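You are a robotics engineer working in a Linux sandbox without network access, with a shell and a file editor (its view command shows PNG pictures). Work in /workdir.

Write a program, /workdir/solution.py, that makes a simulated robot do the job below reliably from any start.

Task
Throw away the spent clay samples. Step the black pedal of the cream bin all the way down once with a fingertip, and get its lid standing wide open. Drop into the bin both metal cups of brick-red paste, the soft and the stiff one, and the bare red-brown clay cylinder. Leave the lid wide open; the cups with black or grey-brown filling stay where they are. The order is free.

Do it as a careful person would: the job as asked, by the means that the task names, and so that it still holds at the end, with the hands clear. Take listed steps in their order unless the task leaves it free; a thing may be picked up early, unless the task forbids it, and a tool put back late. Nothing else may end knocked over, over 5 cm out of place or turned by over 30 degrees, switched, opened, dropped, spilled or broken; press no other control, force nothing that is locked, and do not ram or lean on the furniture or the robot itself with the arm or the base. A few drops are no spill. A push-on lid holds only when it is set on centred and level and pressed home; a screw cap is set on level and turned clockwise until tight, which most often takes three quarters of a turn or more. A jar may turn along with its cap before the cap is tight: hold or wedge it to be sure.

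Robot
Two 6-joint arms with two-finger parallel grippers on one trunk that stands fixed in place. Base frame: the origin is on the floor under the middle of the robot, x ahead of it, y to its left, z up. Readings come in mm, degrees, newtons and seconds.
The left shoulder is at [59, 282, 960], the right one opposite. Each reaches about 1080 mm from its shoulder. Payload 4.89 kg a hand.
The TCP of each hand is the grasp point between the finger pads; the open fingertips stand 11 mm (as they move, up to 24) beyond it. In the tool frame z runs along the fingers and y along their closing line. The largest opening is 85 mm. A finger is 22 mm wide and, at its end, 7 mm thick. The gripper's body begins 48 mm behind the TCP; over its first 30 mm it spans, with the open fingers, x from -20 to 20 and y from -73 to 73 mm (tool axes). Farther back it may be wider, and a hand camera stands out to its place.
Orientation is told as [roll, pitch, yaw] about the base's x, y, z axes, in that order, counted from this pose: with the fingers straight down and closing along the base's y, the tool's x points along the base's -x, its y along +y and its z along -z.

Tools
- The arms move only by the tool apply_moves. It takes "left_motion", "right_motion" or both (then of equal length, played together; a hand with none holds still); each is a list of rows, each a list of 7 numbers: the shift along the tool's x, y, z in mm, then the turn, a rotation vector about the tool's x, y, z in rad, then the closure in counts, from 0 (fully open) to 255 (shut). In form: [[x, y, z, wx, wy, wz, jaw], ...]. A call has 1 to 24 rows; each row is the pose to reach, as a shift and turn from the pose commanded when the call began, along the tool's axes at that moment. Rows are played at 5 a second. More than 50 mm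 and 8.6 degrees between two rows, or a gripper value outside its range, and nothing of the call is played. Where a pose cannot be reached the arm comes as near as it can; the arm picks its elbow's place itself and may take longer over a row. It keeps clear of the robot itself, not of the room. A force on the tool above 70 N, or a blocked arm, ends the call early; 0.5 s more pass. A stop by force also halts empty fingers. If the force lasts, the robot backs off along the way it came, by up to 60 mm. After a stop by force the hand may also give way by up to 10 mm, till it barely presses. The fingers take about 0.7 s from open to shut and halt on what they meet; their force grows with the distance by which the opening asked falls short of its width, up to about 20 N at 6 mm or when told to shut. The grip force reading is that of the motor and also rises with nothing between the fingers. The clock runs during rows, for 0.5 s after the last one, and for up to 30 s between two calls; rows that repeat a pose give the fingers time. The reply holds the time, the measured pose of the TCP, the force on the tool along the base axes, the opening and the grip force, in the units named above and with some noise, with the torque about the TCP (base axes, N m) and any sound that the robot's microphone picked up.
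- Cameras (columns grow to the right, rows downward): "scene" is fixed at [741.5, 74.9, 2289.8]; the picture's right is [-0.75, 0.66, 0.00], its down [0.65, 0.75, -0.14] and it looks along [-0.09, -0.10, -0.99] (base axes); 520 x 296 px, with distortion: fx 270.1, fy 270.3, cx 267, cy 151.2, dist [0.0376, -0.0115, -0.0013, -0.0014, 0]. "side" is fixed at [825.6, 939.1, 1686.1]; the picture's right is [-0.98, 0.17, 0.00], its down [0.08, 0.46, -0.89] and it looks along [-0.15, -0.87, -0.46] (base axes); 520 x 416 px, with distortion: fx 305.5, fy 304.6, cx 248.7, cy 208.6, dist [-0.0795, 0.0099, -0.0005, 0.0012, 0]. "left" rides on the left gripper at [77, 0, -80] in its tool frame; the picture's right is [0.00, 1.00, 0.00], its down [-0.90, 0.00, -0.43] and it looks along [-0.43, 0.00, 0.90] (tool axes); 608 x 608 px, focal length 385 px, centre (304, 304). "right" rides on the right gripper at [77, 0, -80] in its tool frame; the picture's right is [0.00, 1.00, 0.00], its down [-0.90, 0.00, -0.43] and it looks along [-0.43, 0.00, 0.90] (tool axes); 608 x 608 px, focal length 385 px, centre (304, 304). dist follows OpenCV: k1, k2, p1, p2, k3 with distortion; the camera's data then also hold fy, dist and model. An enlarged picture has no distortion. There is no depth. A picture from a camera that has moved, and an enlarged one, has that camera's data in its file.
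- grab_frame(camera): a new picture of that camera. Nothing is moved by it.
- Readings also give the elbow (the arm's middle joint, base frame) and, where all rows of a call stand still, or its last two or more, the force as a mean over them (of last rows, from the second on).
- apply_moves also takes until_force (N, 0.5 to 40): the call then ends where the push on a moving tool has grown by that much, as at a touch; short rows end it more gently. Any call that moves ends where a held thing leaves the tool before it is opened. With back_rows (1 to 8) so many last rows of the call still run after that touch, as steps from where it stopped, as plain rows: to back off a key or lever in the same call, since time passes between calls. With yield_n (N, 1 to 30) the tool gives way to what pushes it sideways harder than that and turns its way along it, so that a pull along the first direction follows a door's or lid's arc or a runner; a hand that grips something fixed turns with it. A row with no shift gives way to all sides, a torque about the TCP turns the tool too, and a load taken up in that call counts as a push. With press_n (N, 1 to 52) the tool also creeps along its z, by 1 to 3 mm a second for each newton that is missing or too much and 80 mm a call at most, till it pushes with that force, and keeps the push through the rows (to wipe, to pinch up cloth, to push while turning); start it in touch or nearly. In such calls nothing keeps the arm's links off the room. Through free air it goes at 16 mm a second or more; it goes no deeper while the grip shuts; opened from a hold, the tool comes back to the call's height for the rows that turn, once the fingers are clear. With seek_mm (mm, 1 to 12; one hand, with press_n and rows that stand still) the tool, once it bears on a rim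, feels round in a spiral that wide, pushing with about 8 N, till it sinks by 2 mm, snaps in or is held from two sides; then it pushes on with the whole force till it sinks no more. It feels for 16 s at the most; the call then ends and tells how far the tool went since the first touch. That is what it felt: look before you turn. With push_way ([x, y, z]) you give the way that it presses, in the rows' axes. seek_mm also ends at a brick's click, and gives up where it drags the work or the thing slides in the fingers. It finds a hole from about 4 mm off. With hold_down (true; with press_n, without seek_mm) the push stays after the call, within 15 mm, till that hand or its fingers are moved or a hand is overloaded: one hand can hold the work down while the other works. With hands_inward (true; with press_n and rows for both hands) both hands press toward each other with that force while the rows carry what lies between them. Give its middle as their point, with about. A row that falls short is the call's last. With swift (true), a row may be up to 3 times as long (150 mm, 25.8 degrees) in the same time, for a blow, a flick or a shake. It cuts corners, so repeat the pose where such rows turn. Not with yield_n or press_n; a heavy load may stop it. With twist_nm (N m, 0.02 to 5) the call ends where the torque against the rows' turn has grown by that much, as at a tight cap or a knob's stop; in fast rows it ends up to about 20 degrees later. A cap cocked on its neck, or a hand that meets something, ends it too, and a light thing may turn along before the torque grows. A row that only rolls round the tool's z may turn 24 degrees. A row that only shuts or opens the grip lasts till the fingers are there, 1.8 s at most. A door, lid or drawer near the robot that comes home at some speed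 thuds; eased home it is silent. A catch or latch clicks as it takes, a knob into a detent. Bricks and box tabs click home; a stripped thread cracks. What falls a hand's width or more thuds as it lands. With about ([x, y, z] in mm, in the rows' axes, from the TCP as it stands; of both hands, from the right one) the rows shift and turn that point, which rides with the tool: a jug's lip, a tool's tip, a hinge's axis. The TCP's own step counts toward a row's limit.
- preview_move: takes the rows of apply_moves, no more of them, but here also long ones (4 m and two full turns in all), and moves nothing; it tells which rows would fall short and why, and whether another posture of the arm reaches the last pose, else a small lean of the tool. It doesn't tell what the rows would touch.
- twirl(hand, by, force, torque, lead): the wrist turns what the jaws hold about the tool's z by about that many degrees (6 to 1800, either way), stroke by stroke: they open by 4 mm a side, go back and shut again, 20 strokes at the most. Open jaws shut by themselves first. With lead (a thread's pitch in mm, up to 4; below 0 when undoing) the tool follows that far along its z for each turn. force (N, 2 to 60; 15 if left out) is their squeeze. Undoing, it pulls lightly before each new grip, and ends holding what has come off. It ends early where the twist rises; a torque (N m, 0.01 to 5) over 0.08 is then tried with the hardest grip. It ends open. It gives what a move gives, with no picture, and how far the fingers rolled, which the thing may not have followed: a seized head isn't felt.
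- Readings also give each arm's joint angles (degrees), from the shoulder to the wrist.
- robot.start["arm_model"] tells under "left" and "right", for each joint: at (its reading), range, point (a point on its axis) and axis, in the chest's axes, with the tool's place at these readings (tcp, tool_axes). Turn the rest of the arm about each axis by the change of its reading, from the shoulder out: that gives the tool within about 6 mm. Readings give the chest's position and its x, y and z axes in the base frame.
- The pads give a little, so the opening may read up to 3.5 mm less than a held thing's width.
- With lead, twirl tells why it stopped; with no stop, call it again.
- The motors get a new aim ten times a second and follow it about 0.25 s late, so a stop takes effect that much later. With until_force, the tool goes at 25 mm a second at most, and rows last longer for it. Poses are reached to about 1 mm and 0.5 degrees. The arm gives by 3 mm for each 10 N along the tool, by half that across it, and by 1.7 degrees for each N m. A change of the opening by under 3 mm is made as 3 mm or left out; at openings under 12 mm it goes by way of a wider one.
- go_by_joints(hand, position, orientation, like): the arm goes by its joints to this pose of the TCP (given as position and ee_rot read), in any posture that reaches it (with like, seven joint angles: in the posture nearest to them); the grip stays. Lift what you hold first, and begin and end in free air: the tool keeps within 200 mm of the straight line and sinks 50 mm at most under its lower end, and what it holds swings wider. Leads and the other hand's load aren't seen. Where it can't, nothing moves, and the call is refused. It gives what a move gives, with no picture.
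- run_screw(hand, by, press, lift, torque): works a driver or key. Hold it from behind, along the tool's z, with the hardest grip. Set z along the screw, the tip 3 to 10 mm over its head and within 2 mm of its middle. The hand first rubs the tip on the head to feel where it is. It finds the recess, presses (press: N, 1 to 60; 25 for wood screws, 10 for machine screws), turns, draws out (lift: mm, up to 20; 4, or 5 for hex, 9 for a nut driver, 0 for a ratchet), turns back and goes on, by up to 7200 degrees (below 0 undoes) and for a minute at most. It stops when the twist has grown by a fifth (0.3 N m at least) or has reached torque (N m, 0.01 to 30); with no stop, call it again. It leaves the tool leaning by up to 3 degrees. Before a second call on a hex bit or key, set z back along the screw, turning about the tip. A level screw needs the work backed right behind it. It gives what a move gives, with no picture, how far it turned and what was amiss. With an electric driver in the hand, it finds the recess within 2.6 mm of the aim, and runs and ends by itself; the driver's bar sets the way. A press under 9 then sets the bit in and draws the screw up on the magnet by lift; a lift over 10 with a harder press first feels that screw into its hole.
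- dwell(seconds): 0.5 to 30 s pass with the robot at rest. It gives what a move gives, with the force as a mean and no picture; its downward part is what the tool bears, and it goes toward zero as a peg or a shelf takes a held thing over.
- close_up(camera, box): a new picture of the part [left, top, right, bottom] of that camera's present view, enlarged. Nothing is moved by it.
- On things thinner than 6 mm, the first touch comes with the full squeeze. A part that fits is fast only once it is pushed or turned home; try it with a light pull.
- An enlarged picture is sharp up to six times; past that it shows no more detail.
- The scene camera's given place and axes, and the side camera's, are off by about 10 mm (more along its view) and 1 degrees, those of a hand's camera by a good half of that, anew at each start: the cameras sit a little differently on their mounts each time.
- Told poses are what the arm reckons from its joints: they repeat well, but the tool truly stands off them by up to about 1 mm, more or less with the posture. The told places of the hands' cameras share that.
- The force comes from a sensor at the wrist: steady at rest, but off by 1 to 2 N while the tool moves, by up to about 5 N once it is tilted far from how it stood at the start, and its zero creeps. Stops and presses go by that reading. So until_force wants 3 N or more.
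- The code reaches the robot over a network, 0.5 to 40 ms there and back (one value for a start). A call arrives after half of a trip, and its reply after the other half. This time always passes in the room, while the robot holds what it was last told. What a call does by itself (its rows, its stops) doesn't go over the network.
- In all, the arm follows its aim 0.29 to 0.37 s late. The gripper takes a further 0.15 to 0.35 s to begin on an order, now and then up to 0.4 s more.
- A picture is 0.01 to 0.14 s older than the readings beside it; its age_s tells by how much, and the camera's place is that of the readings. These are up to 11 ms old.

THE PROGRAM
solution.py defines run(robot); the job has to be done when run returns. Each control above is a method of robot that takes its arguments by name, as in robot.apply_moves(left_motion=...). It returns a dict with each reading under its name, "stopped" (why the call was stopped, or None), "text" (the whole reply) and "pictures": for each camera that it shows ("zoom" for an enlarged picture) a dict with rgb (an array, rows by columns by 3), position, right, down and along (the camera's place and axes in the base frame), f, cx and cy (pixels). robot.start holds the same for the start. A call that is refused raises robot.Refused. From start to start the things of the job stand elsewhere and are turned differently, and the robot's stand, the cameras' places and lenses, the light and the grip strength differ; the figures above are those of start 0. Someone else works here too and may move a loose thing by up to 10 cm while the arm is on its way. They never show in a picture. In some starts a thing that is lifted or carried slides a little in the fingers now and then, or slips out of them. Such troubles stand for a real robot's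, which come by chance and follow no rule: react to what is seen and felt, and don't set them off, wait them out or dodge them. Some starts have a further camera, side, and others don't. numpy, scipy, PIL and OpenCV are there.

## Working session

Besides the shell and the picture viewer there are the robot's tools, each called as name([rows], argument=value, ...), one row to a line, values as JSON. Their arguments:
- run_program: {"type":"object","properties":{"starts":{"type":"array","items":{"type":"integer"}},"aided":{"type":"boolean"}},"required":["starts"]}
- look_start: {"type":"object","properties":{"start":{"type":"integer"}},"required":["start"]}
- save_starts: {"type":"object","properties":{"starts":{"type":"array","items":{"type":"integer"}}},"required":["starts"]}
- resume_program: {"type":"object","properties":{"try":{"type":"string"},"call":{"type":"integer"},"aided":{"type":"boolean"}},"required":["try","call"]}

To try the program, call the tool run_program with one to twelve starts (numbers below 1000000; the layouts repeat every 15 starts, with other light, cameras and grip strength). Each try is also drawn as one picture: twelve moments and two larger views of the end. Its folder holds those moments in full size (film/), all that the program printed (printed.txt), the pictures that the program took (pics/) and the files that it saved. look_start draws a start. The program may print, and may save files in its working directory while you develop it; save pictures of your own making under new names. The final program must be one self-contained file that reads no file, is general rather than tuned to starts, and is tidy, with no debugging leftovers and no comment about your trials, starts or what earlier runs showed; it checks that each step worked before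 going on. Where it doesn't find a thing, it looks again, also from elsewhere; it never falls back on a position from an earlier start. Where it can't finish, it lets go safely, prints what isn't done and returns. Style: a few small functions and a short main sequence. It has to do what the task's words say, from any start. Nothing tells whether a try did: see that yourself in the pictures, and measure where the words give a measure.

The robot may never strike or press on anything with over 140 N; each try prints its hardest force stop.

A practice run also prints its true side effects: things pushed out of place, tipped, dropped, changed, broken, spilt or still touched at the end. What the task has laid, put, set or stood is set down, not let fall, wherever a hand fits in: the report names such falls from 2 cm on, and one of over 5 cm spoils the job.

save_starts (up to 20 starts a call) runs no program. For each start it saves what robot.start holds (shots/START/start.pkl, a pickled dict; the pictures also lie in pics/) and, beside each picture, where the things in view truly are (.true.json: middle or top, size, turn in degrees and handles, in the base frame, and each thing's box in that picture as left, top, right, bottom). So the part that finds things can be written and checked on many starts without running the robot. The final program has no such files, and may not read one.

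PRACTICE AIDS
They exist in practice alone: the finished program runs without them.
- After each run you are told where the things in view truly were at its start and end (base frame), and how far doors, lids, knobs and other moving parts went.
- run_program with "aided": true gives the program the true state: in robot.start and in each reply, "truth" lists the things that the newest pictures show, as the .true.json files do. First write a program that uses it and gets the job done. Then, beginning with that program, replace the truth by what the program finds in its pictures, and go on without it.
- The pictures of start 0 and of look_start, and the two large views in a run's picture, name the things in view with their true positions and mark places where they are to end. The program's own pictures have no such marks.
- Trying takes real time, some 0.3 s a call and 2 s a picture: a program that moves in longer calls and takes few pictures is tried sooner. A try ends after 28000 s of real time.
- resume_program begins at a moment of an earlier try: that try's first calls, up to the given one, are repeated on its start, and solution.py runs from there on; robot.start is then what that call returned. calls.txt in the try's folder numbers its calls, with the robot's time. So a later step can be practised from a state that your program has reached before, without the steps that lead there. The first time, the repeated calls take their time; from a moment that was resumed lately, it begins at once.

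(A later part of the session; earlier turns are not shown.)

```bash
cd /workdir && wc -l solution.py && md5sum solution.py && cat solution.py | sed -n 1,330p
```

```text
819 solution.py
24c014f974e21061f7f9b7583d3e0737  solution.py
"""Opens the pedal bin and drops the two cups of brick-red paste and the clay core into it.

One hand steps the pedal down, which raises the lid most of the way; the other tips the lid back to its stop.
Each sample is then found by its colour and outline, gripped, and let go over the bin's mouth.

Lengths are in mm and angles in degrees, in the base frame. A pose is a 4 x 4 matrix.
"""
import itertools
from collections import namedtuple

import cv2
import numpy as np
from scipy import interpolate, ndimage, spatial
from scipy.spatial.transform import Rotation

# The robot. TIP is how far the shut fingertips stand beyond the TCP; ROOMY is a gap that needs no more care.
UP = np.array([0.0, 0.0, 1.0])
SIDE = {'left': 1, 'right': -1}
OPEN, HALF_OPEN, SHUT = 0, 150, 255
TIP, ROOMY = 24.0, 20.0
CAMERA, CAMERA_SLANT = np.array([77.0, 0, -80]), 25.5
CAMERA_AXES = np.array([[0, 1, 0], [-0.903, 0, -0.429], [-0.429, 0, 0.903]])

# The bench and the bin. The pedal's back edge and the spot to step on count from the bin's axis.
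BENCH = 870.0
MACHINE_TOP = BENCH + 165
BIN_RADIUS, WALL_FOOT, RIM, LID_TOP = 123.0, BENCH + 26, BENCH + 347, BENCH + 380
PEDAL_TOP, PEDAL_BACK, PEDAL_SPOT, PEDAL_HALF_WIDTH, PEDAL_STROKE = BENCH + 44, 128.0, 158.0, 44.0, 26.0
LID_AJAR, LID_WIDE = 68.0, 94.0

# A sample's shape: radius and ends of its red part, heights of its middle and of the grip, heading if it lies.
Shape = namedtuple('Shape', 'kind radius ends middle grip heading')
Sample = namedtuple('Sample', 'score shape spot')
WIDTH = {'cup': 64, 'core': 38}
SHAPES = [Shape('cup', 30.5, [27], 25, 38, None), Shape('core', 19, [-38, 38], 38, 50, None),
          *(Shape('cup', 30.5, [25], 32, 36, heading) for heading in range(0, 360, 10)),
          *(Shape('core', 19, [-38, 38], 19, 28, heading) for heading in range(0, 180, 10))]


class Trouble(Exception):
    """A step of the job has not worked."""


# ---------------------------------------------------------------- geometry

def level(heading):
    """Horizontal unit vectors with these headings."""
    angle = np.radians(heading)
    return np.stack([np.cos(angle), np.sin(angle), np.zeros_like(angle)], -1)


def heading_of(vector):
    return np.degrees(np.arctan2(vector[..., 1], vector[..., 0]))


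def length(vectors):
    return np.linalg.norm(vectors, axis=-1)


def grid(*ranges):
    """All combinations of the ranges, one array for each range."""
    return np.array(list(itertools.product(*ranges)), float).T


def best(scores, *choices):
    """The highest score, and what goes with it in each array of choices."""
    index = np.argmax(scores)
    return (scores[index], *(choice[index] for choice in choices))


def tool_pose(point, heading, tilt, lean=0.0):
    """Tool at the point, its fingers tilted from straight down toward the heading."""
    angles = np.stack(np.broadcast_arrays(lean, np.negative(tilt), heading), -1)
    turn = Rotation.from_euler('xyz', angles, degrees=True).as_matrix() * [-1, 1, -1]
    pose = np.zeros(np.broadcast_shapes(turn.shape[:-2], np.shape(point)[:-1]) + (4, 4))
    pose[..., :3, :3], pose[..., :3, 3], pose[..., 3, 3] = turn, point, 1
    return pose


def shifted(pose, by=0.0, own=(0, 0, 0)):
    """The pose moved along the base's axes and along its own."""
    pose = pose.copy()
    pose[..., :3, 3] += by + np.einsum('...ij,...j->...i', pose[..., :3, :3], own)
    return pose


def hover(pose):
    return shifted(pose, 110 * UP, own=(0, 0, -30))


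def between(start, end, shares):
    """Poses at these shares of the straight way from start to end."""
    step = np.linalg.inv(start) @ end
    turn = Rotation.from_matrix(step[..., :3, :3].reshape(-1, 3, 3)).as_rotvec()
    turns = Rotation.from_rotvec(np.multiply.outer(shares, turn).reshape(-1, 3)).as_matrix()
    part = np.repeat(step[None], len(shares), 0)
    part[..., :3, :3] = turns.reshape(part.shape[:-2] + (3, 3))
    part[..., :3, 3] = np.multiply.outer(shares, step[..., :3, 3])
    return start @ part


# ---------------------------------------------------------------- the robot's shape and the room's

def other_hand(hand):
    return 'right' if hand == 'left' else 'left'


def from_shoulder(hand, spot):
    return spot[..., :2] - [60, 282 * SIDE[hand]]


def reach_ahead(opening):
    """How far the fingertips stand beyond the TCP."""
    return TIP - 13 * (opening / 85) ** 2


def hand_balls(opening):
    """Balls (x, y, z, radius) in the tool frame that cover the hand, the four of the fingertips first."""
    half, ahead = opening / 2, reach_ahead(opening)
    finger = [(half + 3, ahead - 9, 9), (half + 5, ahead - 28, 11), (28 + 0.36 * opening, -33, 16),
              (48 + opening / 12, -58, 17), (30 + opening / 3, -80, 17)]
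    body = [(0, 0, -75, 32), (82, 0, -95, 22), (55, 0, -110, 14), (-40, 0, -98, 28), (0, 0, -125, 42),
            (0, 0, -165, 42), (0, 0, -205, 44), (0, 0, -242, 46), (0, 0, -272, 46)]
    return np.array([(0, side * y, z, radius) for y, z, radius in finger for side in (-1, 1)] + body)


def arm_balls(hand, poses, opening):
    """Centres and radii of balls that cover hand and arm, and how far the poses are within the arm's range."""
    upper, fore, offset, side = 425.0, 392.0, 134.0, SIDE[hand]
    base = np.array([60.0, 420.0 * side, 960.0])
    wrist = poses[..., :3, 3] - 242 * poses[..., :3, 2]
    swing = np.degrees(np.arcsin(offset / np.maximum(length((wrist - base)[..., :2]), offset)))
    across = level(heading_of(wrist - base) + side * swing + 90)
    link = np.cross(poses[..., :3, 2], across)
    unlocked = np.maximum(length(link), 1e-6)
    link = link / unlocked[..., None]
    shoulder, bend, out = base - side * offset * across, wrist - 100 * link, side * 127 * across
    span = length(bend - shoulder)[..., None]
    line, along = (bend - shoulder) / span, (upper ** 2 - fore ** 2 + span ** 2) / (2 * span)
    elbow = shoulder + along * line + np.sqrt(np.maximum(upper ** 2 - along ** 2, 0)) * np.cross(line, across)
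    limbs = [(shoulder, elbow, 6, 66), (elbow + out, bend + out, 7, 60),
             (bend + 1.15 * out, bend - 20 * link, 3, 52), (bend + 45 * link, wrist, 1, 46)]
    limbs = [(a + (b - a) * share, radius) for a, b, count, radius in limbs for share in np.linspace(0, 1, count)]
    own = hand_balls(opening)
    centres = poses[..., None, :3, 3] + own[:, :3] @ np.swapaxes(poses[..., :3, :3], -1, -2)
    centres = np.concatenate([centres, np.stack([centre for centre, _ in limbs], -2)], -2)
    roll = np.degrees(np.arccos(np.clip(-np.sum(link * poses[..., :3, 0], -1), -1, 1)))
    off_trunk = length(elbow[..., :2] - [-120, 0]) - 260
    reach = np.min([808 - span[..., 0], span[..., 0] - 280, 200 * (unlocked - 0.4), 160 - roll, off_trunk], 0)
    return centres, np.concatenate([own[:, 3], [radius for _, radius in limbs]]), reach


def outside(aside, above):
    """Distance to a cylinder from the distances to its wall and to its end."""
    return np.where((aside > 0) & (above > 0), np.hypot(aside, above), np.maximum(aside, above))


class Room:
    """What is known of the bin and of everything else that the arms must keep off."""

    def __init__(self, bin_centre):
        self.bin, self.facing, self.lid = bin_centre, None, 0.0
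        self.samples, self.machines = [], None

    def pedal(self):
        return np.append(self.bin, PEDAL_TOP) + PEDAL_SPOT * level(self.facing)

    def lid_frame(self, angle):
        """The hinge, and the lid's axes: toward its tab, along the hinge and out of its top."""
        front, turn = level(self.facing), np.radians(angle)
        ahead, top = front * np.cos(turn) + UP * np.sin(turn), UP * np.cos(turn) - front * np.sin(turn)
        return np.append(self.bin, RIM + 2) - BIN_RADIUS * front, np.array([ahead, np.cross(top, ahead), top])

    def to_lid(self, points, angle):
        if self.facing is None:
            return outside(length(points[..., :2] - self.bin) - BIN_RADIUS - 32, points[..., 2] - LID_TOP)
        hinge, axes = self.lid_frame(angle)
        local = (points - hinge) @ axes.T
        disc = outside(length(local[..., :2] - [BIN_RADIUS, 0]) - 130, abs(local[..., 2] - 13) - 18)
        tab = length(np.maximum(abs(local - [258, 0, 2]) - [18, 42, 6], 0))
        return np.minimum(disc, tab)

    def distance(self, points, lid=None):
        """How far the points are from the nearest thing."""
        places, heights = points[..., :2], points[..., 2]
        gaps = [heights - BENCH + 12, outside(length(places - self.bin) - BIN_RADIUS - 5, heights - RIM),
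                self.to_lid(points, self.lid if lid is None else lid)]
        for _, shape, spot in self.samples:
            radius = shape.radius + 3 if shape.heading is None else 42
            gaps.append(outside(length(places - spot[:2]) - radius, heights - spot[2] - shape.middle - 4))
        if self.machines is not None:
            aside = self.machines.query(places, distance_upper_bound=100)[0]
            gaps.append(np.hypot(aside, np.maximum(heights - MACHINE_TOP, 0)))
        return np.min(gaps, 0)


# ---------------------------------------------------------------- moving

class Rig:
    """The robot, with its last readings and moves that are planned round the room."""

    def __init__(self, robot):
        self.robot, self.reply = robot, robot.start
        self.jaw, self.taken_at, self.camera_offset = dict.fromkeys(SIDE, OPEN), {}, {}
        self.dice, self.misses = np.random.default_rng(0), 0
        self.fixed_cameras = [camera for camera in ('scene', 'side') if camera in robot.start['pictures']]
        self.room = Room(spot_lid(View(robot.start['pictures']['scene'])))

    def view(self, camera):
        picture = self.robot.grab_frame(camera=camera)['pictures'][camera]
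        return View(picture, self.camera_offset.get(camera, (0, 0, 0)))

    def read(self, hand, name):
        return np.array(self.reply[f'{hand}_{name}'], float)

    def pose(self, hand):
        roll, pitch, yaw = self.read(hand, 'ee_rot')
        return tool_pose(self.read(hand, 'position'), yaw, -pitch, roll)

    def rest(self, hand, swing=0.0):
        """The pose in which a hand keeps out of the way and looks at the bin."""
        spot = np.array([470.0, 500 * SIDE[hand], RIM + 120])
        return tool_pose(spot, heading_of(self.room.bin - spot[:2]) + swing, 22)

    def clearance(self, hand, poses, opening=85, other_pose=None, lid=None, touching=False):
        """The least gap to the room and the other arm at each pose; below zero where it is out of reach."""
        centres, radii, reach = arm_balls(hand, poses, opening)
        if touching:
            centres, radii = centres[..., 4:, :], radii[4:]
        gaps, other = self.room.distance(centres, lid) - radii, other_hand(hand)
        for centre, radius in zip(*arm_balls(other, self.rest(other) if other_pose is None else other_pose, 85)[:2]):
            gaps = np.minimum(gaps, length(centres - centre) - radii - radius - 25)
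        gap = np.minimum(gaps.min(-1), np.where(reach < 0, reach - ROOMY, ROOMY))
        if hand in self.taken_at:
            gap = np.minimum(gap, self.room.distance(poses[..., :3, 3]) - 45)
        return gap

    def play(self, hand, rows, **stops):
        rows = [[*map(float, row), self.jaw[hand]] for row in rows]
        self.reply = self.robot.apply_moves(**{f'{hand}_motion': rows}, **stops)
        return self.reply['stopped']

    def grip(self, hand, jaw):
        """Sets the fingers and returns their opening."""
        if jaw != self.jaw[hand]:
            self.jaw[hand] = jaw
            self.play(hand, np.zeros((4, 6)))
        return self.read(hand, 'width')

    def nudge(self, hand, by, speed, **stops):
        """Shifts the commanded pose, slowly and evenly. Returns why it was stopped, if it was."""
        count = int(np.clip(np.ceil(5 * length(by) / speed), 1, 24))
        step = np.append(by @ self.pose(hand)[:3, :3], [0, 0, 0])
        return self.play(hand, np.outer(np.linspace(0, 1, count + 1)[1:], step), **stops)

    def glide(self, hand, goal):
        """Goes straight to the goal, with a soft start and end."""
        for _ in range(5):
            step = np.linalg.inv(self.pose(hand)) @ goal
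            step = np.append(step[:3, 3], Rotation.from_matrix(step[:3, :3]).as_rotvec())
            count = int(max(length(step[:3]) / 28, np.degrees(length(step[3:])) / 5)) + 3
            shares = (1 - np.cos(np.linspace(0, np.pi, min(count, 23) + 1)[1:])) / 2 * min(1, 23 / count)
            stopped = self.play(hand, np.outer(np.append(shares, shares[-1]), step))
            if stopped:
                raise Trouble(stopped)
            if count <= 23 and length(self.read(hand, 'position') - goal[:3, 3]) < 4:
                return
        raise Trouble(f'the {hand} arm does not get to its goal')

    def travel(self, hand, goal):
        """Goes to the goal by a clear way, unless it is there."""
        if not np.allclose(self.pose(hand), goal, 0, [0.03, 0.03, 0.03, 3]):
            for pose in plan_route(self, hand, goal):
                self.glide(hand, pose)


# ---------------------------------------------------------------- choosing ways and poses

def plan_route(rig, hand, goal):
    """The poses of a short clear way to the goal: straight, or by one or two turning points."""
    state = rig.read(hand, 'width'), rig.pose(other_hand(hand))
    ends, dice = np.array([rig.pose(hand), goal]), rig.dice
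    tight, places = rig.clearance(hand, ends, *state) - 3, ends[:, :3, 3]

    def clear(first, second, count=25):
        ways = between(first, second, np.linspace(0, 1, count))
        needed = (tight + length(ways[..., None, :3, 3] - places) / 8).min(-1)
        return (rig.clearance(hand, ways, *state) >= np.minimum(needed, ROOMY - 4)).all(0)

    if clear(*ends, 50):
        return [goal]
    for spread, unwound in ((70, 0), (120, 100), (200, 200)):
        turns = shifted(between(*ends, np.clip(dice.uniform(-0.3, 1.3, 400), 0, 1)), dice.normal(0, spread, (400, 3)))
        spots = turns[:, :3, 3]
        turns[:unwound] = tool_pose(spots, heading_of(from_shoulder(hand, spots)), 20)[:unwound]
        out, high = length(spots[:, :2]), spots[:, 2] > places[:, 2].min()
        turns = turns[high & (out > 380) & (out < length(places[:, :2]).max()) & clear(turns, turns, 1)]
        turns = np.concatenate([ends, turns])
        early, late = turns[clear(ends[0], turns)], turns[clear(turns, goal)]
        first, second = early.repeat(len(late), 0), np.tile(late, (len(early), 1, 1))
        middle = length(first[:, :3, 3] - second[:, :3, 3])
        legs = length(first[:, :3, 3] - places[0]) + length(second[:, :3, 3] - places[1])
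        order = np.argsort(legs + middle + 40 * (middle > 0))[:1000]
        for batch in np.split(order, range(100, len(order), 100)):
            for index in batch[clear(first[batch], second[batch])]:
                way = [ends[0], first[index], second[index], goal]
                return [pose for last, pose in zip(way, way[1:]) if not np.array_equal(last, pose)]
    raise Trouble(f'there is no clear way for the {hand} arm')


def plan_look(rig, hand, heading):
    """A pose from which the hand's camera looks at the foot of the bin, about along the heading."""
    swing, steeper, farther = grid(range(-40, 41, 10), (-10, 0, 10, 20), (0.85, 1, 1.15, 1.3))
    target = np.append(rig.room.bin, BENCH + 90) - BIN_RADIUS * level(heading)
    poses = tool_pose(target, heading + swing, 58 + steeper - CAMERA_SLANT)
    poses = shifted(poses, own=-CAMERA - np.outer(330 * farther, CAMERA_AXES[2]))
    return best(rig.clearance(hand, poses) - abs(swing) / 5 - abs(steeper) / 4 - 15 * abs(farther - 1), poses)


def plan_push(rig, hand, other_pose):
    """Poses of the shut fingertips: just before the raised lid, and where they have tipped it to its stop."""
    height, aside, swing, tilt = grid((125, 150, 180), (-95, -75, -40, 0, 40, 75, 95), range(-90, 91, 15), (65, 80))
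    (hinge, axes), front = rig.room.lid_frame(90), level(rig.room.facing)
    spots = hinge + np.outer(height, axes[0]) + np.outer(aside, axes[1])
    upright = shifted(tool_pose(spots, rig.room.facing + 180 + swing, tilt), own=(0, 0, -TIP))
    touch, end = (shifted(upright, np.outer(height / np.tan(np.radians(lid)), front)) for lid in (LID_AJAR, LID_WIDE))
    start = shifted(touch, 45 * front)
    stages = (start, LID_AJAR), (touch, LID_AJAR), (shifted(end, 15 * front), LID_WIDE)
    gap = np.min([rig.clearance(hand, poses, 0, other_pose, lid, touching=True) for poses, lid in stages], 0)
    off = np.hypot(height - BIN_RADIUS, aside)
```

```bash
cd /workdir && sed -n 330,830p solution.py
```

```text
    off = np.hypot(height - BIN_RADIUS, aside)
    awkward = abs(swing) / 30 + abs(tilt - 80) / 20 + (180 - height) / 12 + off / 20 + 50 * (off > 100)
    return best(gap - awkward, start, end)


def over_pedal(room, pose, height):
    """The pose so far above the one that touches the pedal; a high one also keeps off the bin's wall."""
    return shifted(pose, height * UP + max(0, height - 25) / 2 * level(room.facing))


def plan_step(rig):
    """The hand for the pedal and its pose with the shut fingertips on it, such that the other gets at the lid."""
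    swing, tilt = grid(range(-60, 61, 15), (25, 30, 35, 45))
    poses, plans = shifted(tool_pose(rig.room.pedal(), rig.room.facing + 180 + swing, tilt), own=(-11, 0, -TIP)), []
    stroke = np.array([over_pedal(rig.room, poses, height) for height in (90, 0, -30)])
    for hand in SIDE:
        steps = rig.clearance(hand, stroke, 0, touching=True).min(0) - abs(swing) / 15 - abs(tilt - 25) / 5
        for index in np.argsort(-steps)[:4]:
            push = plan_push(rig, other_hand(hand), stroke[-1, index])[0]
            plans.append((min(steps[index], push) + (steps[index] + push) / 10, hand, poses[index]))
    return max(plans, key=lambda plan: plan[0])


def plan_grasp(rig, hand, sample):
    """A pose with the open fingers round the sample; across it, if it lies. After misses, it is another one."""
    toward, lying = heading_of(from_shoulder(hand, sample.spot)), sample.shape.heading
    if lying is None:
        swing, tilt, lean = grid(range(-90, 91, 10), range(-20, 61, 5), [0])
    else:
        swing, tilt, lean = grid((lying - toward) % 180 - np.array([0, 180]), range(-20, 61, 5), range(-30, 31, 15))
    poses = tool_pose(np.append(sample.spot[:2], BENCH + sample.shape.grip), toward + swing, tilt, lean)
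    gap = rig.clearance(hand, between(poses, hover(poses), np.linspace(0, 1, 5))).min(0)
    favoured = (0, 0, 40, -40, 80, -80)[rig.misses % 6]
    return best(gap - abs(tilt - 20) / 15 - abs(swing - favoured) / 25 - abs(lean) / 3, poses)


def plan_drop(rig, hand):
    """A pose that holds a sample just over the bin's mouth."""
    ahead, aside, swing, tilt = grid((-40, -20, 0, 20), range(-40, 41, 20), range(-45, 46, 15), range(15, 76, 10))
    toward, off = heading_of(from_shoulder(hand, rig.room.bin)), np.hypot(ahead, aside)
    spots = np.append(rig.room.bin, RIM + 66) + np.outer(ahead, level(toward)) + np.outer(aside, level(toward + 90))
    poses = tool_pose(spots, toward + swing, tilt)
    awkward = abs(swing) / 30 + abs(tilt - 35) / 10 + off / 10 + 50 * (off > 46)
    return best(rig.clearance(hand, poses) - awkward, poses)


# ---------------------------------------------------------------- seeing

class View:
    """A picture, freed of distortion, as maps of log brightness and colour, and the camera that took it."""

    def __init__(self, picture, offset=(0, 0, 0)):
        self.focal, self.centre = picture['f'], np.array([picture['cx'], picture['cy']])
        self.axes = np.array([picture[name] for name in ('right', 'down', 'along')], float)
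        self.origin = picture['position'] + offset @ self.axes
        rgb = picture['rgb']
        if 'dist' in picture:
            lens = np.array([[self.focal, 0, self.centre[0]], [0, picture['fy'], self.centre[1]], [0, 0, 1]])
            rgb = cv2.undistort(rgb, lens, np.array(picture['dist']))
        red, green, blue = np.log(cv2.GaussianBlur(rgb / 1.0, (0, 0), 0.7) + 12).transpose(2, 0, 1)
        self.maps = {'light': red, 'red': np.minimum(red - green, 0.65 * (red - blue)),
                     'blue': np.where(green > 4.3, blue - red, 0)}

    def pixels(self, points):
        local = (points - self.origin) @ self.axes.T
        return self.centre + self.focal * local[..., :2] / np.maximum(local[..., 2:], 1)

    def pixel_size(self, point):
        return length(point - self.origin) / self.focal

    def ground(self, pixels, height):
        """Where the rays through these pixels come down to this height."""
        rays = (pixels - self.centre) / self.focal @ self.axes[:2] + self.axes[2]
        return self.origin + rays * (height - self.origin[2]) / np.minimum(rays[..., 2:], -0.01)

    def at(self, points, name='light'):
        """The map's values at these points; not a number outside the picture."""
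        places = np.moveaxis(self.pixels(points)[..., ::-1], -1, 0)
        return ndimage.map_coordinates(self.maps[name], places, order=1, cval=np.nan)

    def edge(self, points, rising, widths, name='light', full=0.6):
        """From 0 to 1, how much of an outline shows as a step up in the given directions."""
        steps = [self.at(points + width * rising, name) - self.at(points - width * rising, name) for width in widths]
        return np.clip(np.nan_to_num(steps) / full, -0.3, 1).mean((0, -1))

    def round_bin(self, centre, shares):
        """Directions from the bin's axis to its wall; the shares -1 and 1 give the wall's two visible sides."""
        away = self.origin[:2] - centre
        return level(heading_of(away) + shares * np.degrees(np.arccos(min(BIN_RADIUS / length(away), 1))))


def search(score, guess, spans, count=11):
    """The best score and its parameters, from ever finer grids round the guess."""
    steps = grid(*[np.linspace(-span, span, count) if span else [0] for span in spans]).T
    for finer in range(3):
        trials = guess + steps * (2.75 / count) ** finer
        top, guess = best(score(trials), trials)
    return top, guess


def spot_lid(view):
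    """Roughly where the shut lid shows as a bright disc."""
    centres, ring = grid(range(450, 1051, 10), range(-600, 601, 10), [RIM + 12]).T, level(np.arange(0, 360, 12))
    inner, edge, outer = (np.nan_to_num(view.at(centres[:, None] + radius * ring), nan=4) for radius in (60, 112, 145))
    brightness = np.percentile(np.hstack([inner, edge]), 15, 1)
    return best(brightness + 2 * np.clip(edge - outer, -0.3, 0.7).mean(1), centres[:, :2])[1]


def fit_fingers(view, opening):
    """How well the half-open fingertips show against the bin, and the camera's offset on its mount."""
    half, ahead = opening / 2, reach_ahead(opening)
    outline = [((x, half, ahead), (0, -1, 0)) for x in (-8, -3, 3, 8)]
    outline += [((-11, half, ahead - back), (0, -1, 0)) for back in (5, 15)]
    outline += [((11, half + out, ahead), (0, 0, 1)) for out in (2, 3, 4, 5)]
    points, rising = np.concatenate([outline, np.multiply(outline, [1, -1, 1])]).transpose(1, 0, 2)
    to_base = CAMERA_AXES.T @ view.axes
    points, rising = view.origin + (points - CAMERA) @ to_base, rising @ to_base
    return search(lambda offsets: view.edge(points - (offsets @ view.axes)[:, None], rising, (2.5, 1, 0.3)),
                  np.zeros(3), (14, 14, 30))


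def fit_wall(view, centre, span=120):
    """How well the foot and the sides of the bin's cream wall show near this centre, and where its centre is."""
    shares = np.concatenate([np.linspace(-0.9, 0.9, 16), [-1] * 6, [1] * 6])
    heights = np.concatenate([[0] * 16, *[np.linspace(25, 125, 6)] * 2])[:, None]
    for reach in (span, span / 8):
        outward = view.round_bin(centre, shares)
        outline, rising = BIN_RADIUS * outward + heights * UP, np.where(heights > 0, -outward, UP)
        score, foot = search(lambda feet: view.edge(feet[:, None] + outline, rising, (10, 4, 1.2)),
                             np.append(centre, WALL_FOOT), (reach, reach, 0), 31)
        centre = foot[:2]
    return score, centre


def fit_pedal(view, centre):
    """How well the pedal shows as a dark notch in the foot of the wall, and which way it points."""
    wall = np.append(centre, WALL_FOOT + 8) + BIN_RADIUS * view.round_bin(centre, np.linspace(-0.85, 0.85, 150))
    dark = np.clip(np.nan_to_num(view.at(wall + 24 * UP) - view.at(wall)) * 4 - 1, 0, 1)
    crossing = view.ground(view.pixels(wall), PEDAL_TOP) - np.append(centre, 0)
    headings = heading_of(view.origin[:2] - centre) + np.arange(-80, 81)
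    hidden = (level(headings) @ crossing.T > PEDAL_BACK) & (abs(level(headings + 90) @ crossing.T) < PEDAL_HALF_WIDTH)
    return best(np.minimum(hidden, dark).sum(1) / np.maximum(np.maximum(hidden, dark).sum(1), 25), headings)


def mouth_is_dark(view, centre):
    """Whether the bin's dark inside shows where the shut lid would be."""
    return np.mean(view.at(np.append(centre, RIM) + 55 * level(np.arange(0, 360, 30))) < 4.45) > 0.3


def red_part(shape):
    """Points round the red part of a sample, from its middle."""
    axis, across = UP if shape.heading is None else level(shape.heading), level((shape.heading or 0) + 90)
    ring = level(np.arange(0, 360, 15))[:, :2] @ [across, np.cross(axis, across)]
    return np.concatenate([shape.radius * ring + end * axis for end in shape.ends])


def fit_shape(view, shape, pixel):
    """The sample of this shape that best fits the red patch round the pixel."""
    body = red_part(shape)
    spot = view.ground(pixel, BENCH + shape.middle + body[:, 2].mean()) - body.mean(0)
    if shape.kind == 'cup' and body.mean(0) @ (view.origin - spot) < 8 * length(view.origin - spot):
        return Sample(0.0, shape, spot)
    corners = spatial.ConvexHull(view.pixels(spot + body), qhull_options='QJ').vertices
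    hull = body[np.append(corners, corners[0])]
    way = np.append(0, np.cumsum(length(np.diff(hull, axis=0))))
    outline = interpolate.interp1d(way, hull, axis=0)(np.linspace(0, way[-1], 32, endpoint=False))
    inward = np.cross(spot + outline - view.origin, np.roll(outline, -1, 0) - np.roll(outline, 1, 0))
    inward *= max(1, view.pixel_size(spot) / 1.5) / length(inward)[:, None]
    score, spot = search(lambda spots: view.edge(spots[:, None] + outline, inward, (6, 3, 1.5), 'red', 0.5),
                         spot, (30, 30, 0))
    return Sample(score - 0.08 * (shape.heading is not None), shape, spot)


def patch_middles(view, mask):
    """The middle pixels of those patches of the mask that are within reach and as wide as a sample."""
    patches, depth = ndimage.label(mask)[0], ndimage.distance_transform_edt(mask)
    for patch in np.unique(patches[depth > 1.2]):
        own = depth * (patches == patch)
        pixel = np.array(ndimage.center_of_mass(own ** 4))[::-1]
        spot = view.ground(pixel, BENCH + 40)
        if 8 < own.max() * view.pixel_size(spot) < 50 and 400 < length(spot[:2]) < 1200 and spot[0] > 0:
            yield pixel


def see_samples(view):
    """The red samples in view, the surest first. A second pass finds one that shows partly behind another."""
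    red, samples = (view.maps['red'] > 0.26).astype(np.uint8), []
    for _ in range(2):
        for pixel in patch_middles(view, red):
            fit = max((fit_shape(view, shape, pixel) for shape in SHAPES), key=lambda fit: fit.score)
            covered = view.pixels(fit.spot + 1.25 * red_part(fit.shape))
            cv2.fillConvexPoly(red, cv2.convexHull(covered.round().astype(np.int32)), 0)
            if fit.score > 0.38:
                samples.append(fit)
    samples.sort(key=lambda fit: -fit.score)
    return [fit for rank, fit in enumerate(samples) if apart(fit, samples[:rank], 38)]


def apart(sample, others, gap):
    return all(length(sample.spot[:2] - other.spot[:2]) > gap for other in others)


def see_machines(view):
    """The part of the bench that the blue machines cover or hide."""
    spots = grid(range(200, 1300, 10), range(-1000, 1000, 10), [BENCH + 25]).T
    return spatial.cKDTree(spots[view.at(spots, 'blue') > 0.45, :2])


# ---------------------------------------------------------------- opening the bin

def sight_bin(rig):
    """Finds the bin from afar: where a fixed camera shows its lid, or else anywhere ahead of the robot."""
    room = rig.room
    room.facing, room.lid = None, 0.0
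    shown = (spot_lid(rig.view(camera)) for camera in rig.fixed_cameras)
    for guess in itertools.chain(shown, grid((650, 850), (-300, -100, 100, 300)).T):
        room.bin, hand = guess, 'left' if guess[1] > 0 else 'right'
        rig.travel(hand, rig.rest(hand))
        score, centre = fit_wall(rig.view(hand), guess)
        if score > 0.55:
            room.bin = centre
            return
    raise Trouble('the bin is not to be seen')


def study_bin(rig, hand, pose):
    """Looks at the bin from near and gauges the hand's camera against it. Returns the pedal's fit."""
    rig.travel(other_hand(hand), rig.rest(other_hand(hand)))
    opening = rig.grip(hand, HALF_OPEN)
    rig.travel(hand, pose)
    score, offset = fit_fingers(rig.view(hand), opening)
    if score > 0.7:
        rig.camera_offset[hand] = offset
    view = rig.view(hand)
    score, centre = fit_wall(view, rig.room.bin)
    if score < 0.55:
        raise Trouble('the bin is not where it seemed to be')
    rig.room.bin = centre
    return fit_pedal(view, centre)


def find_pedal(rig):
    """Looks from farther and farther round the bin, till the pedal is found and both cameras are gauged."""
    notch = facing = 0.0
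    for swing, hand in itertools.product((20, 60, 90), ('right', 'left')):
        if notch < 0.65 or hand not in rig.camera_offset:
            gap, pose = plan_look(rig, hand, heading_of(rig.room.bin) - swing * SIDE[hand])
            if gap > 0:
                notch, facing = max((notch, facing), study_bin(rig, hand, pose))
    if notch < 0.65:
        raise Trouble('the pedal is not to be seen')
    rig.room.facing = facing


def follow_bin(rig, view):
    """Notes the bin's new place if the view shows that it has been moved. Returns whether it has."""
    score, centre = fit_wall(view, rig.room.bin)
    moved = score > 0.55 and length(centre - rig.room.bin) > 40
    if moved:
        rig.room.bin = centre
    return moved


def reach_pedal(rig, hand, pose):
    """Brings the shut fingertips over the pedal, looking again on the way. Returns the pose that touches it."""
    room = rig.room
    if follow_bin(rig, rig.view(hand)):
        raise Trouble('the bin has been moved')
    rig.grip(hand, SHUT)
    for height, span in ((90, 120), (25, 8)):
        rig.travel(hand, over_pedal(room, pose, height))
        view, before = rig.view(hand), room.pedal()
        wall, centre = fit_wall(view, room.bin, span)
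        notch, facing = fit_pedal(view, centre)
        if wall < 0.35 or notch < 0.55:
            raise Trouble('the pedal is no longer in sight')
        room.bin, room.facing = centre, facing
        if length(room.pedal() - before) > 25:
            raise Trouble('the bin has been moved')
        pose = shifted(pose, room.pedal() - before)
    return pose


def step_pedal(rig, hand, pose):
    """Presses the pedal down until it goes no farther, and keeps it there."""
    rig.glide(hand, shifted(pose, 12 * UP))
    rig.nudge(hand, -36 * UP, 12, until_force=40)
    for _ in range(16):
        before = pose[2, 3] - rig.read(hand, 'position')[2]
        rig.nudge(hand, -2.5 * UP, 6)
        depth, force = pose[2, 3] - rig.read(hand, 'position')[2], rig.read(hand, 'wrist_force')[2]
        if depth > PEDAL_STROKE + 12 or force > 55:
            break
        if depth > PEDAL_STROKE and depth - before < 0.8 and force > 10:
            rig.room.lid = LID_AJAR
            return
    raise Trouble('the pedal has not gone down to its stop')


def push_lid(rig, hand):
    """Tips the raised lid back until the fingers feel its stop."""
    _, start, end = plan_push(rig, hand, rig.pose(other_hand(hand)))
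    back = -level(rig.room.facing)

    def way_left():
        return (end[:3, 3] - rig.read(hand, 'position')) @ back

    rig.grip(hand, SHUT)
    rig.travel(hand, start)
    rig.nudge(hand, (way_left() - 28) * back, 25, until_force=6)
    felt = any(rig.nudge(hand, (way_left() + beyond) * back, 9, until_force=4) and way_left() < 22
               for beyond in (15, 20, 25))
    rig.glide(hand, start)
    if not felt:
        raise Trouble('the lid has not come to its stop')
    rig.room.lid = LID_WIDE


def open_bin(rig):
    sight_bin(rig)
    find_pedal(rig)
    withdraw(rig)
    gap, hand, pose = plan_step(rig)
    if gap < -15:
        raise Trouble('the arms do not get at both the pedal and the lid')
    step_pedal(rig, hand, reach_pedal(rig, hand, pose))
    push_lid(rig, other_hand(hand))


def bin_is_open(rig):
    """Whether the lid has been tipped back and stays there, as seen by the resting hand that is more before it."""
    room = rig.room
    if room.lid != LID_WIDE:
        return False
    view = rig.view(max(SIDE, key=lambda hand: (rig.read(hand, 'position') - room.pedal()) @ level(room.facing)))
    follow_bin(rig, view)
    return mouth_is_dark(view, room.bin)


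# ---------------------------------------------------------------- throwing the samples away

def overviews(rig):
    """Views of the bench, from the fixed cameras first and then from the raised hands."""
    for camera in rig.fixed_cameras:
        yield rig.view(camera)
    for hand, swing in itertools.product(SIDE, (0, 35, 70, 105, -35)):
        rig.travel(hand, rig.rest(hand, swing * SIDE[hand]))
        yield rig.view(hand)


def choose_sample(rig, count, mistaken):
    """The hand and the sample that are easiest to bring together, or after misses the next best. Notes the rest."""
    room, drop = rig.room, {hand: plan_drop(rig, hand)[0] for hand in SIDE}
    for view in overviews(rig):
        samples = [sample for sample in see_samples(view)
                   if length(sample.spot[:2] - room.bin) > BIN_RADIUS and apart(sample, mistaken, 30)]
        choices = []
        for hand, sample in itertools.product(SIDE, samples[:count]):
            room.samples = [other for other in samples if other is not sample]
            gap = min(plan_grasp(rig, hand, sample)[0], drop[hand])
            if gap > -15:
                choices.append((gap - length(from_shoulder(hand, sample.spot)) / 40, hand, sample, room.samples))
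        if choices:
            choices.sort(key=lambda choice: -choice[0])
            _, hand, sample, room.samples = choices[rig.misses // 3 % len(choices)]
            return hand, sample
    raise Trouble('no sample is to be seen within reach')


def look_for(rig, hand, sample):
    """The sample as the hand's camera shows it now, or None. Takes note of what stands round it."""
    room, view = rig.room, rig.view(hand)
    seen = see_samples(view)
    near = [fit for fit in seen if fit.score > 0.5 and not apart(fit, [sample], 160)]
    found = min(near, key=lambda fit: length(fit.spot - sample.spot), default=None)
    if found:
        unseen = [old for old in room.samples if apart(old, seen, 60)]
        room.samples, room.machines = [fit for fit in seen if fit is not found] + unseen, see_machines(view)
    return found


def hover_over(rig, hand, sample):
    """Goes over the sample and returns the pose that grips it."""
    gap, pose = plan_grasp(rig, hand, sample)
    if gap < -15:
        raise Trouble('the sample leaves no room for the hand')
    rig.travel(hand, hover(pose))
    return pose


def close_in(rig, hand, sample, mistaken):
    """Brings the open fingers just over the sample, following it if it moves. Returns its kind and the grip's pose."""
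    for _ in range(5):
        hover_over(rig, hand, sample)
        guess, sample = sample, look_for(rig, hand, sample)
        if not sample:
            mistaken.append(guess)
            raise Trouble('no sample stands where one seemed to be')
        if apart(sample, [guess], 50):
            continue
        pose = hover_over(rig, hand, sample)
        rig.glide(hand, shifted(pose, 52 * UP))
        again = look_for(rig, hand, sample)
        if again and not apart(again, [sample], 10):
            return sample.shape.kind, shifted(pose, (again.spot - sample.spot) * [1, 1, 0])
        rig.glide(hand, hover(pose))
        sample = again or sample
    raise Trouble('the sample does not stay in its place')


def take(rig, hand, kind, pose):
    """Feels its way down round the sample, grips it and lifts it."""
    rig.glide(hand, shifted(pose, 44 * UP))
    rig.nudge(hand, pose[:3, 3] - rig.read(hand, 'position'), 25, until_force=5)
    if rig.read(hand, 'position')[2] > pose[2, 3] + 6:
        raise Trouble('the fingers have met something on the way down')
    if not -5 < rig.grip(hand, SHUT) - WIDTH[kind] < 3:
        rig.grip(hand, OPEN)
        raise Trouble(f'the fingers have not closed on the {kind}')
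    rig.taken_at[hand] = pose
    rig.glide(hand, hover(pose))


def drop_into_bin(rig, hand):
    """Carries the sample over the bin, makes sure of the open mouth under it, lets go and listens."""
    for _ in range(2):
        follow_bin(rig, rig.view(other_hand(hand)))
        rig.travel(hand, plan_drop(rig, hand)[1])
    if not mouth_is_dark(rig.view(hand), rig.room.bin):
        raise Trouble('the bin does not stand open under the hand')
    rig.grip(hand, OPEN)
    del rig.taken_at[hand]
    if 'thud' not in rig.reply['text']:
        raise Trouble('the sample was not heard to land')


def throw_one_away(rig, wanted, mistaken):
    hand, sample = choose_sample(rig, len(wanted), mistaken)
    rig.travel(other_hand(hand), rig.rest(other_hand(hand)))
    kind, pose = close_in(rig, hand, sample, mistaken)
    if kind not in wanted:
        mistaken.append(sample)
        raise Trouble(f'no further {kind} is to be thrown away')
    take(rig, hand, kind, pose)
    drop_into_bin(rig, hand)
    wanted.remove(kind)


# ---------------------------------------------------------------- the job

def put_back(rig, hand):
    """Gives the fingers time to shut, and sets what they still hold down where it was taken."""
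    rig.play(hand, np.zeros((8, 6)))
    if rig.read(hand, 'width') > 15:
        rig.travel(hand, hover(rig.taken_at[hand]))
        rig.nudge(hand, rig.taken_at[hand][:3, 3] - 6 * UP - rig.read(hand, 'position'), 25, until_force=4)
    rig.grip(hand, OPEN)
    del rig.taken_at[hand]


def withdraw(rig):
    """Brings both hands to rest, empty, the higher one first; a low one begins by rising slowly."""
    for hand in sorted(SIDE, key=lambda hand: (hand not in rig.taken_at, -rig.read(hand, 'position')[2])):
        if hand in rig.taken_at:
            put_back(rig, hand)
        if rig.read(hand, 'position')[2] < BENCH + 100:
            rig.nudge(hand, 80 * UP, 25)
        rig.travel(hand, rig.rest(hand))
        rig.grip(hand, OPEN)
    rig.room.samples, rig.room.machines = [], None


def run(robot):
    rig, wanted, mistaken, is_open = Rig(robot), ['cup', 'cup', 'core'], [], False
    for steps_left in range(20, -1, -1):
        try:
            withdraw(rig)
            is_open = bin_is_open(rig)
            if (is_open and not wanted) or not steps_left or rig.misses > 6:
                break
            if is_open:
                throw_one_away(rig, wanted, mistaken)
            else:
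                open_bin(rig)
            rig.misses = 0
        except (Trouble, robot.Refused) as trouble:
            print(f'Trouble: {trouble}')
            rig.misses = 0 if rig.taken_at else rig.misses + 1
    undone = ['opening the lid'] * (not is_open) + [f'throwing away a {kind}' for kind in wanted]
    print(f'Not done: {", ".join(undone)}.' if undone else 'The samples are in the bin and its lid stands wide open.')
```

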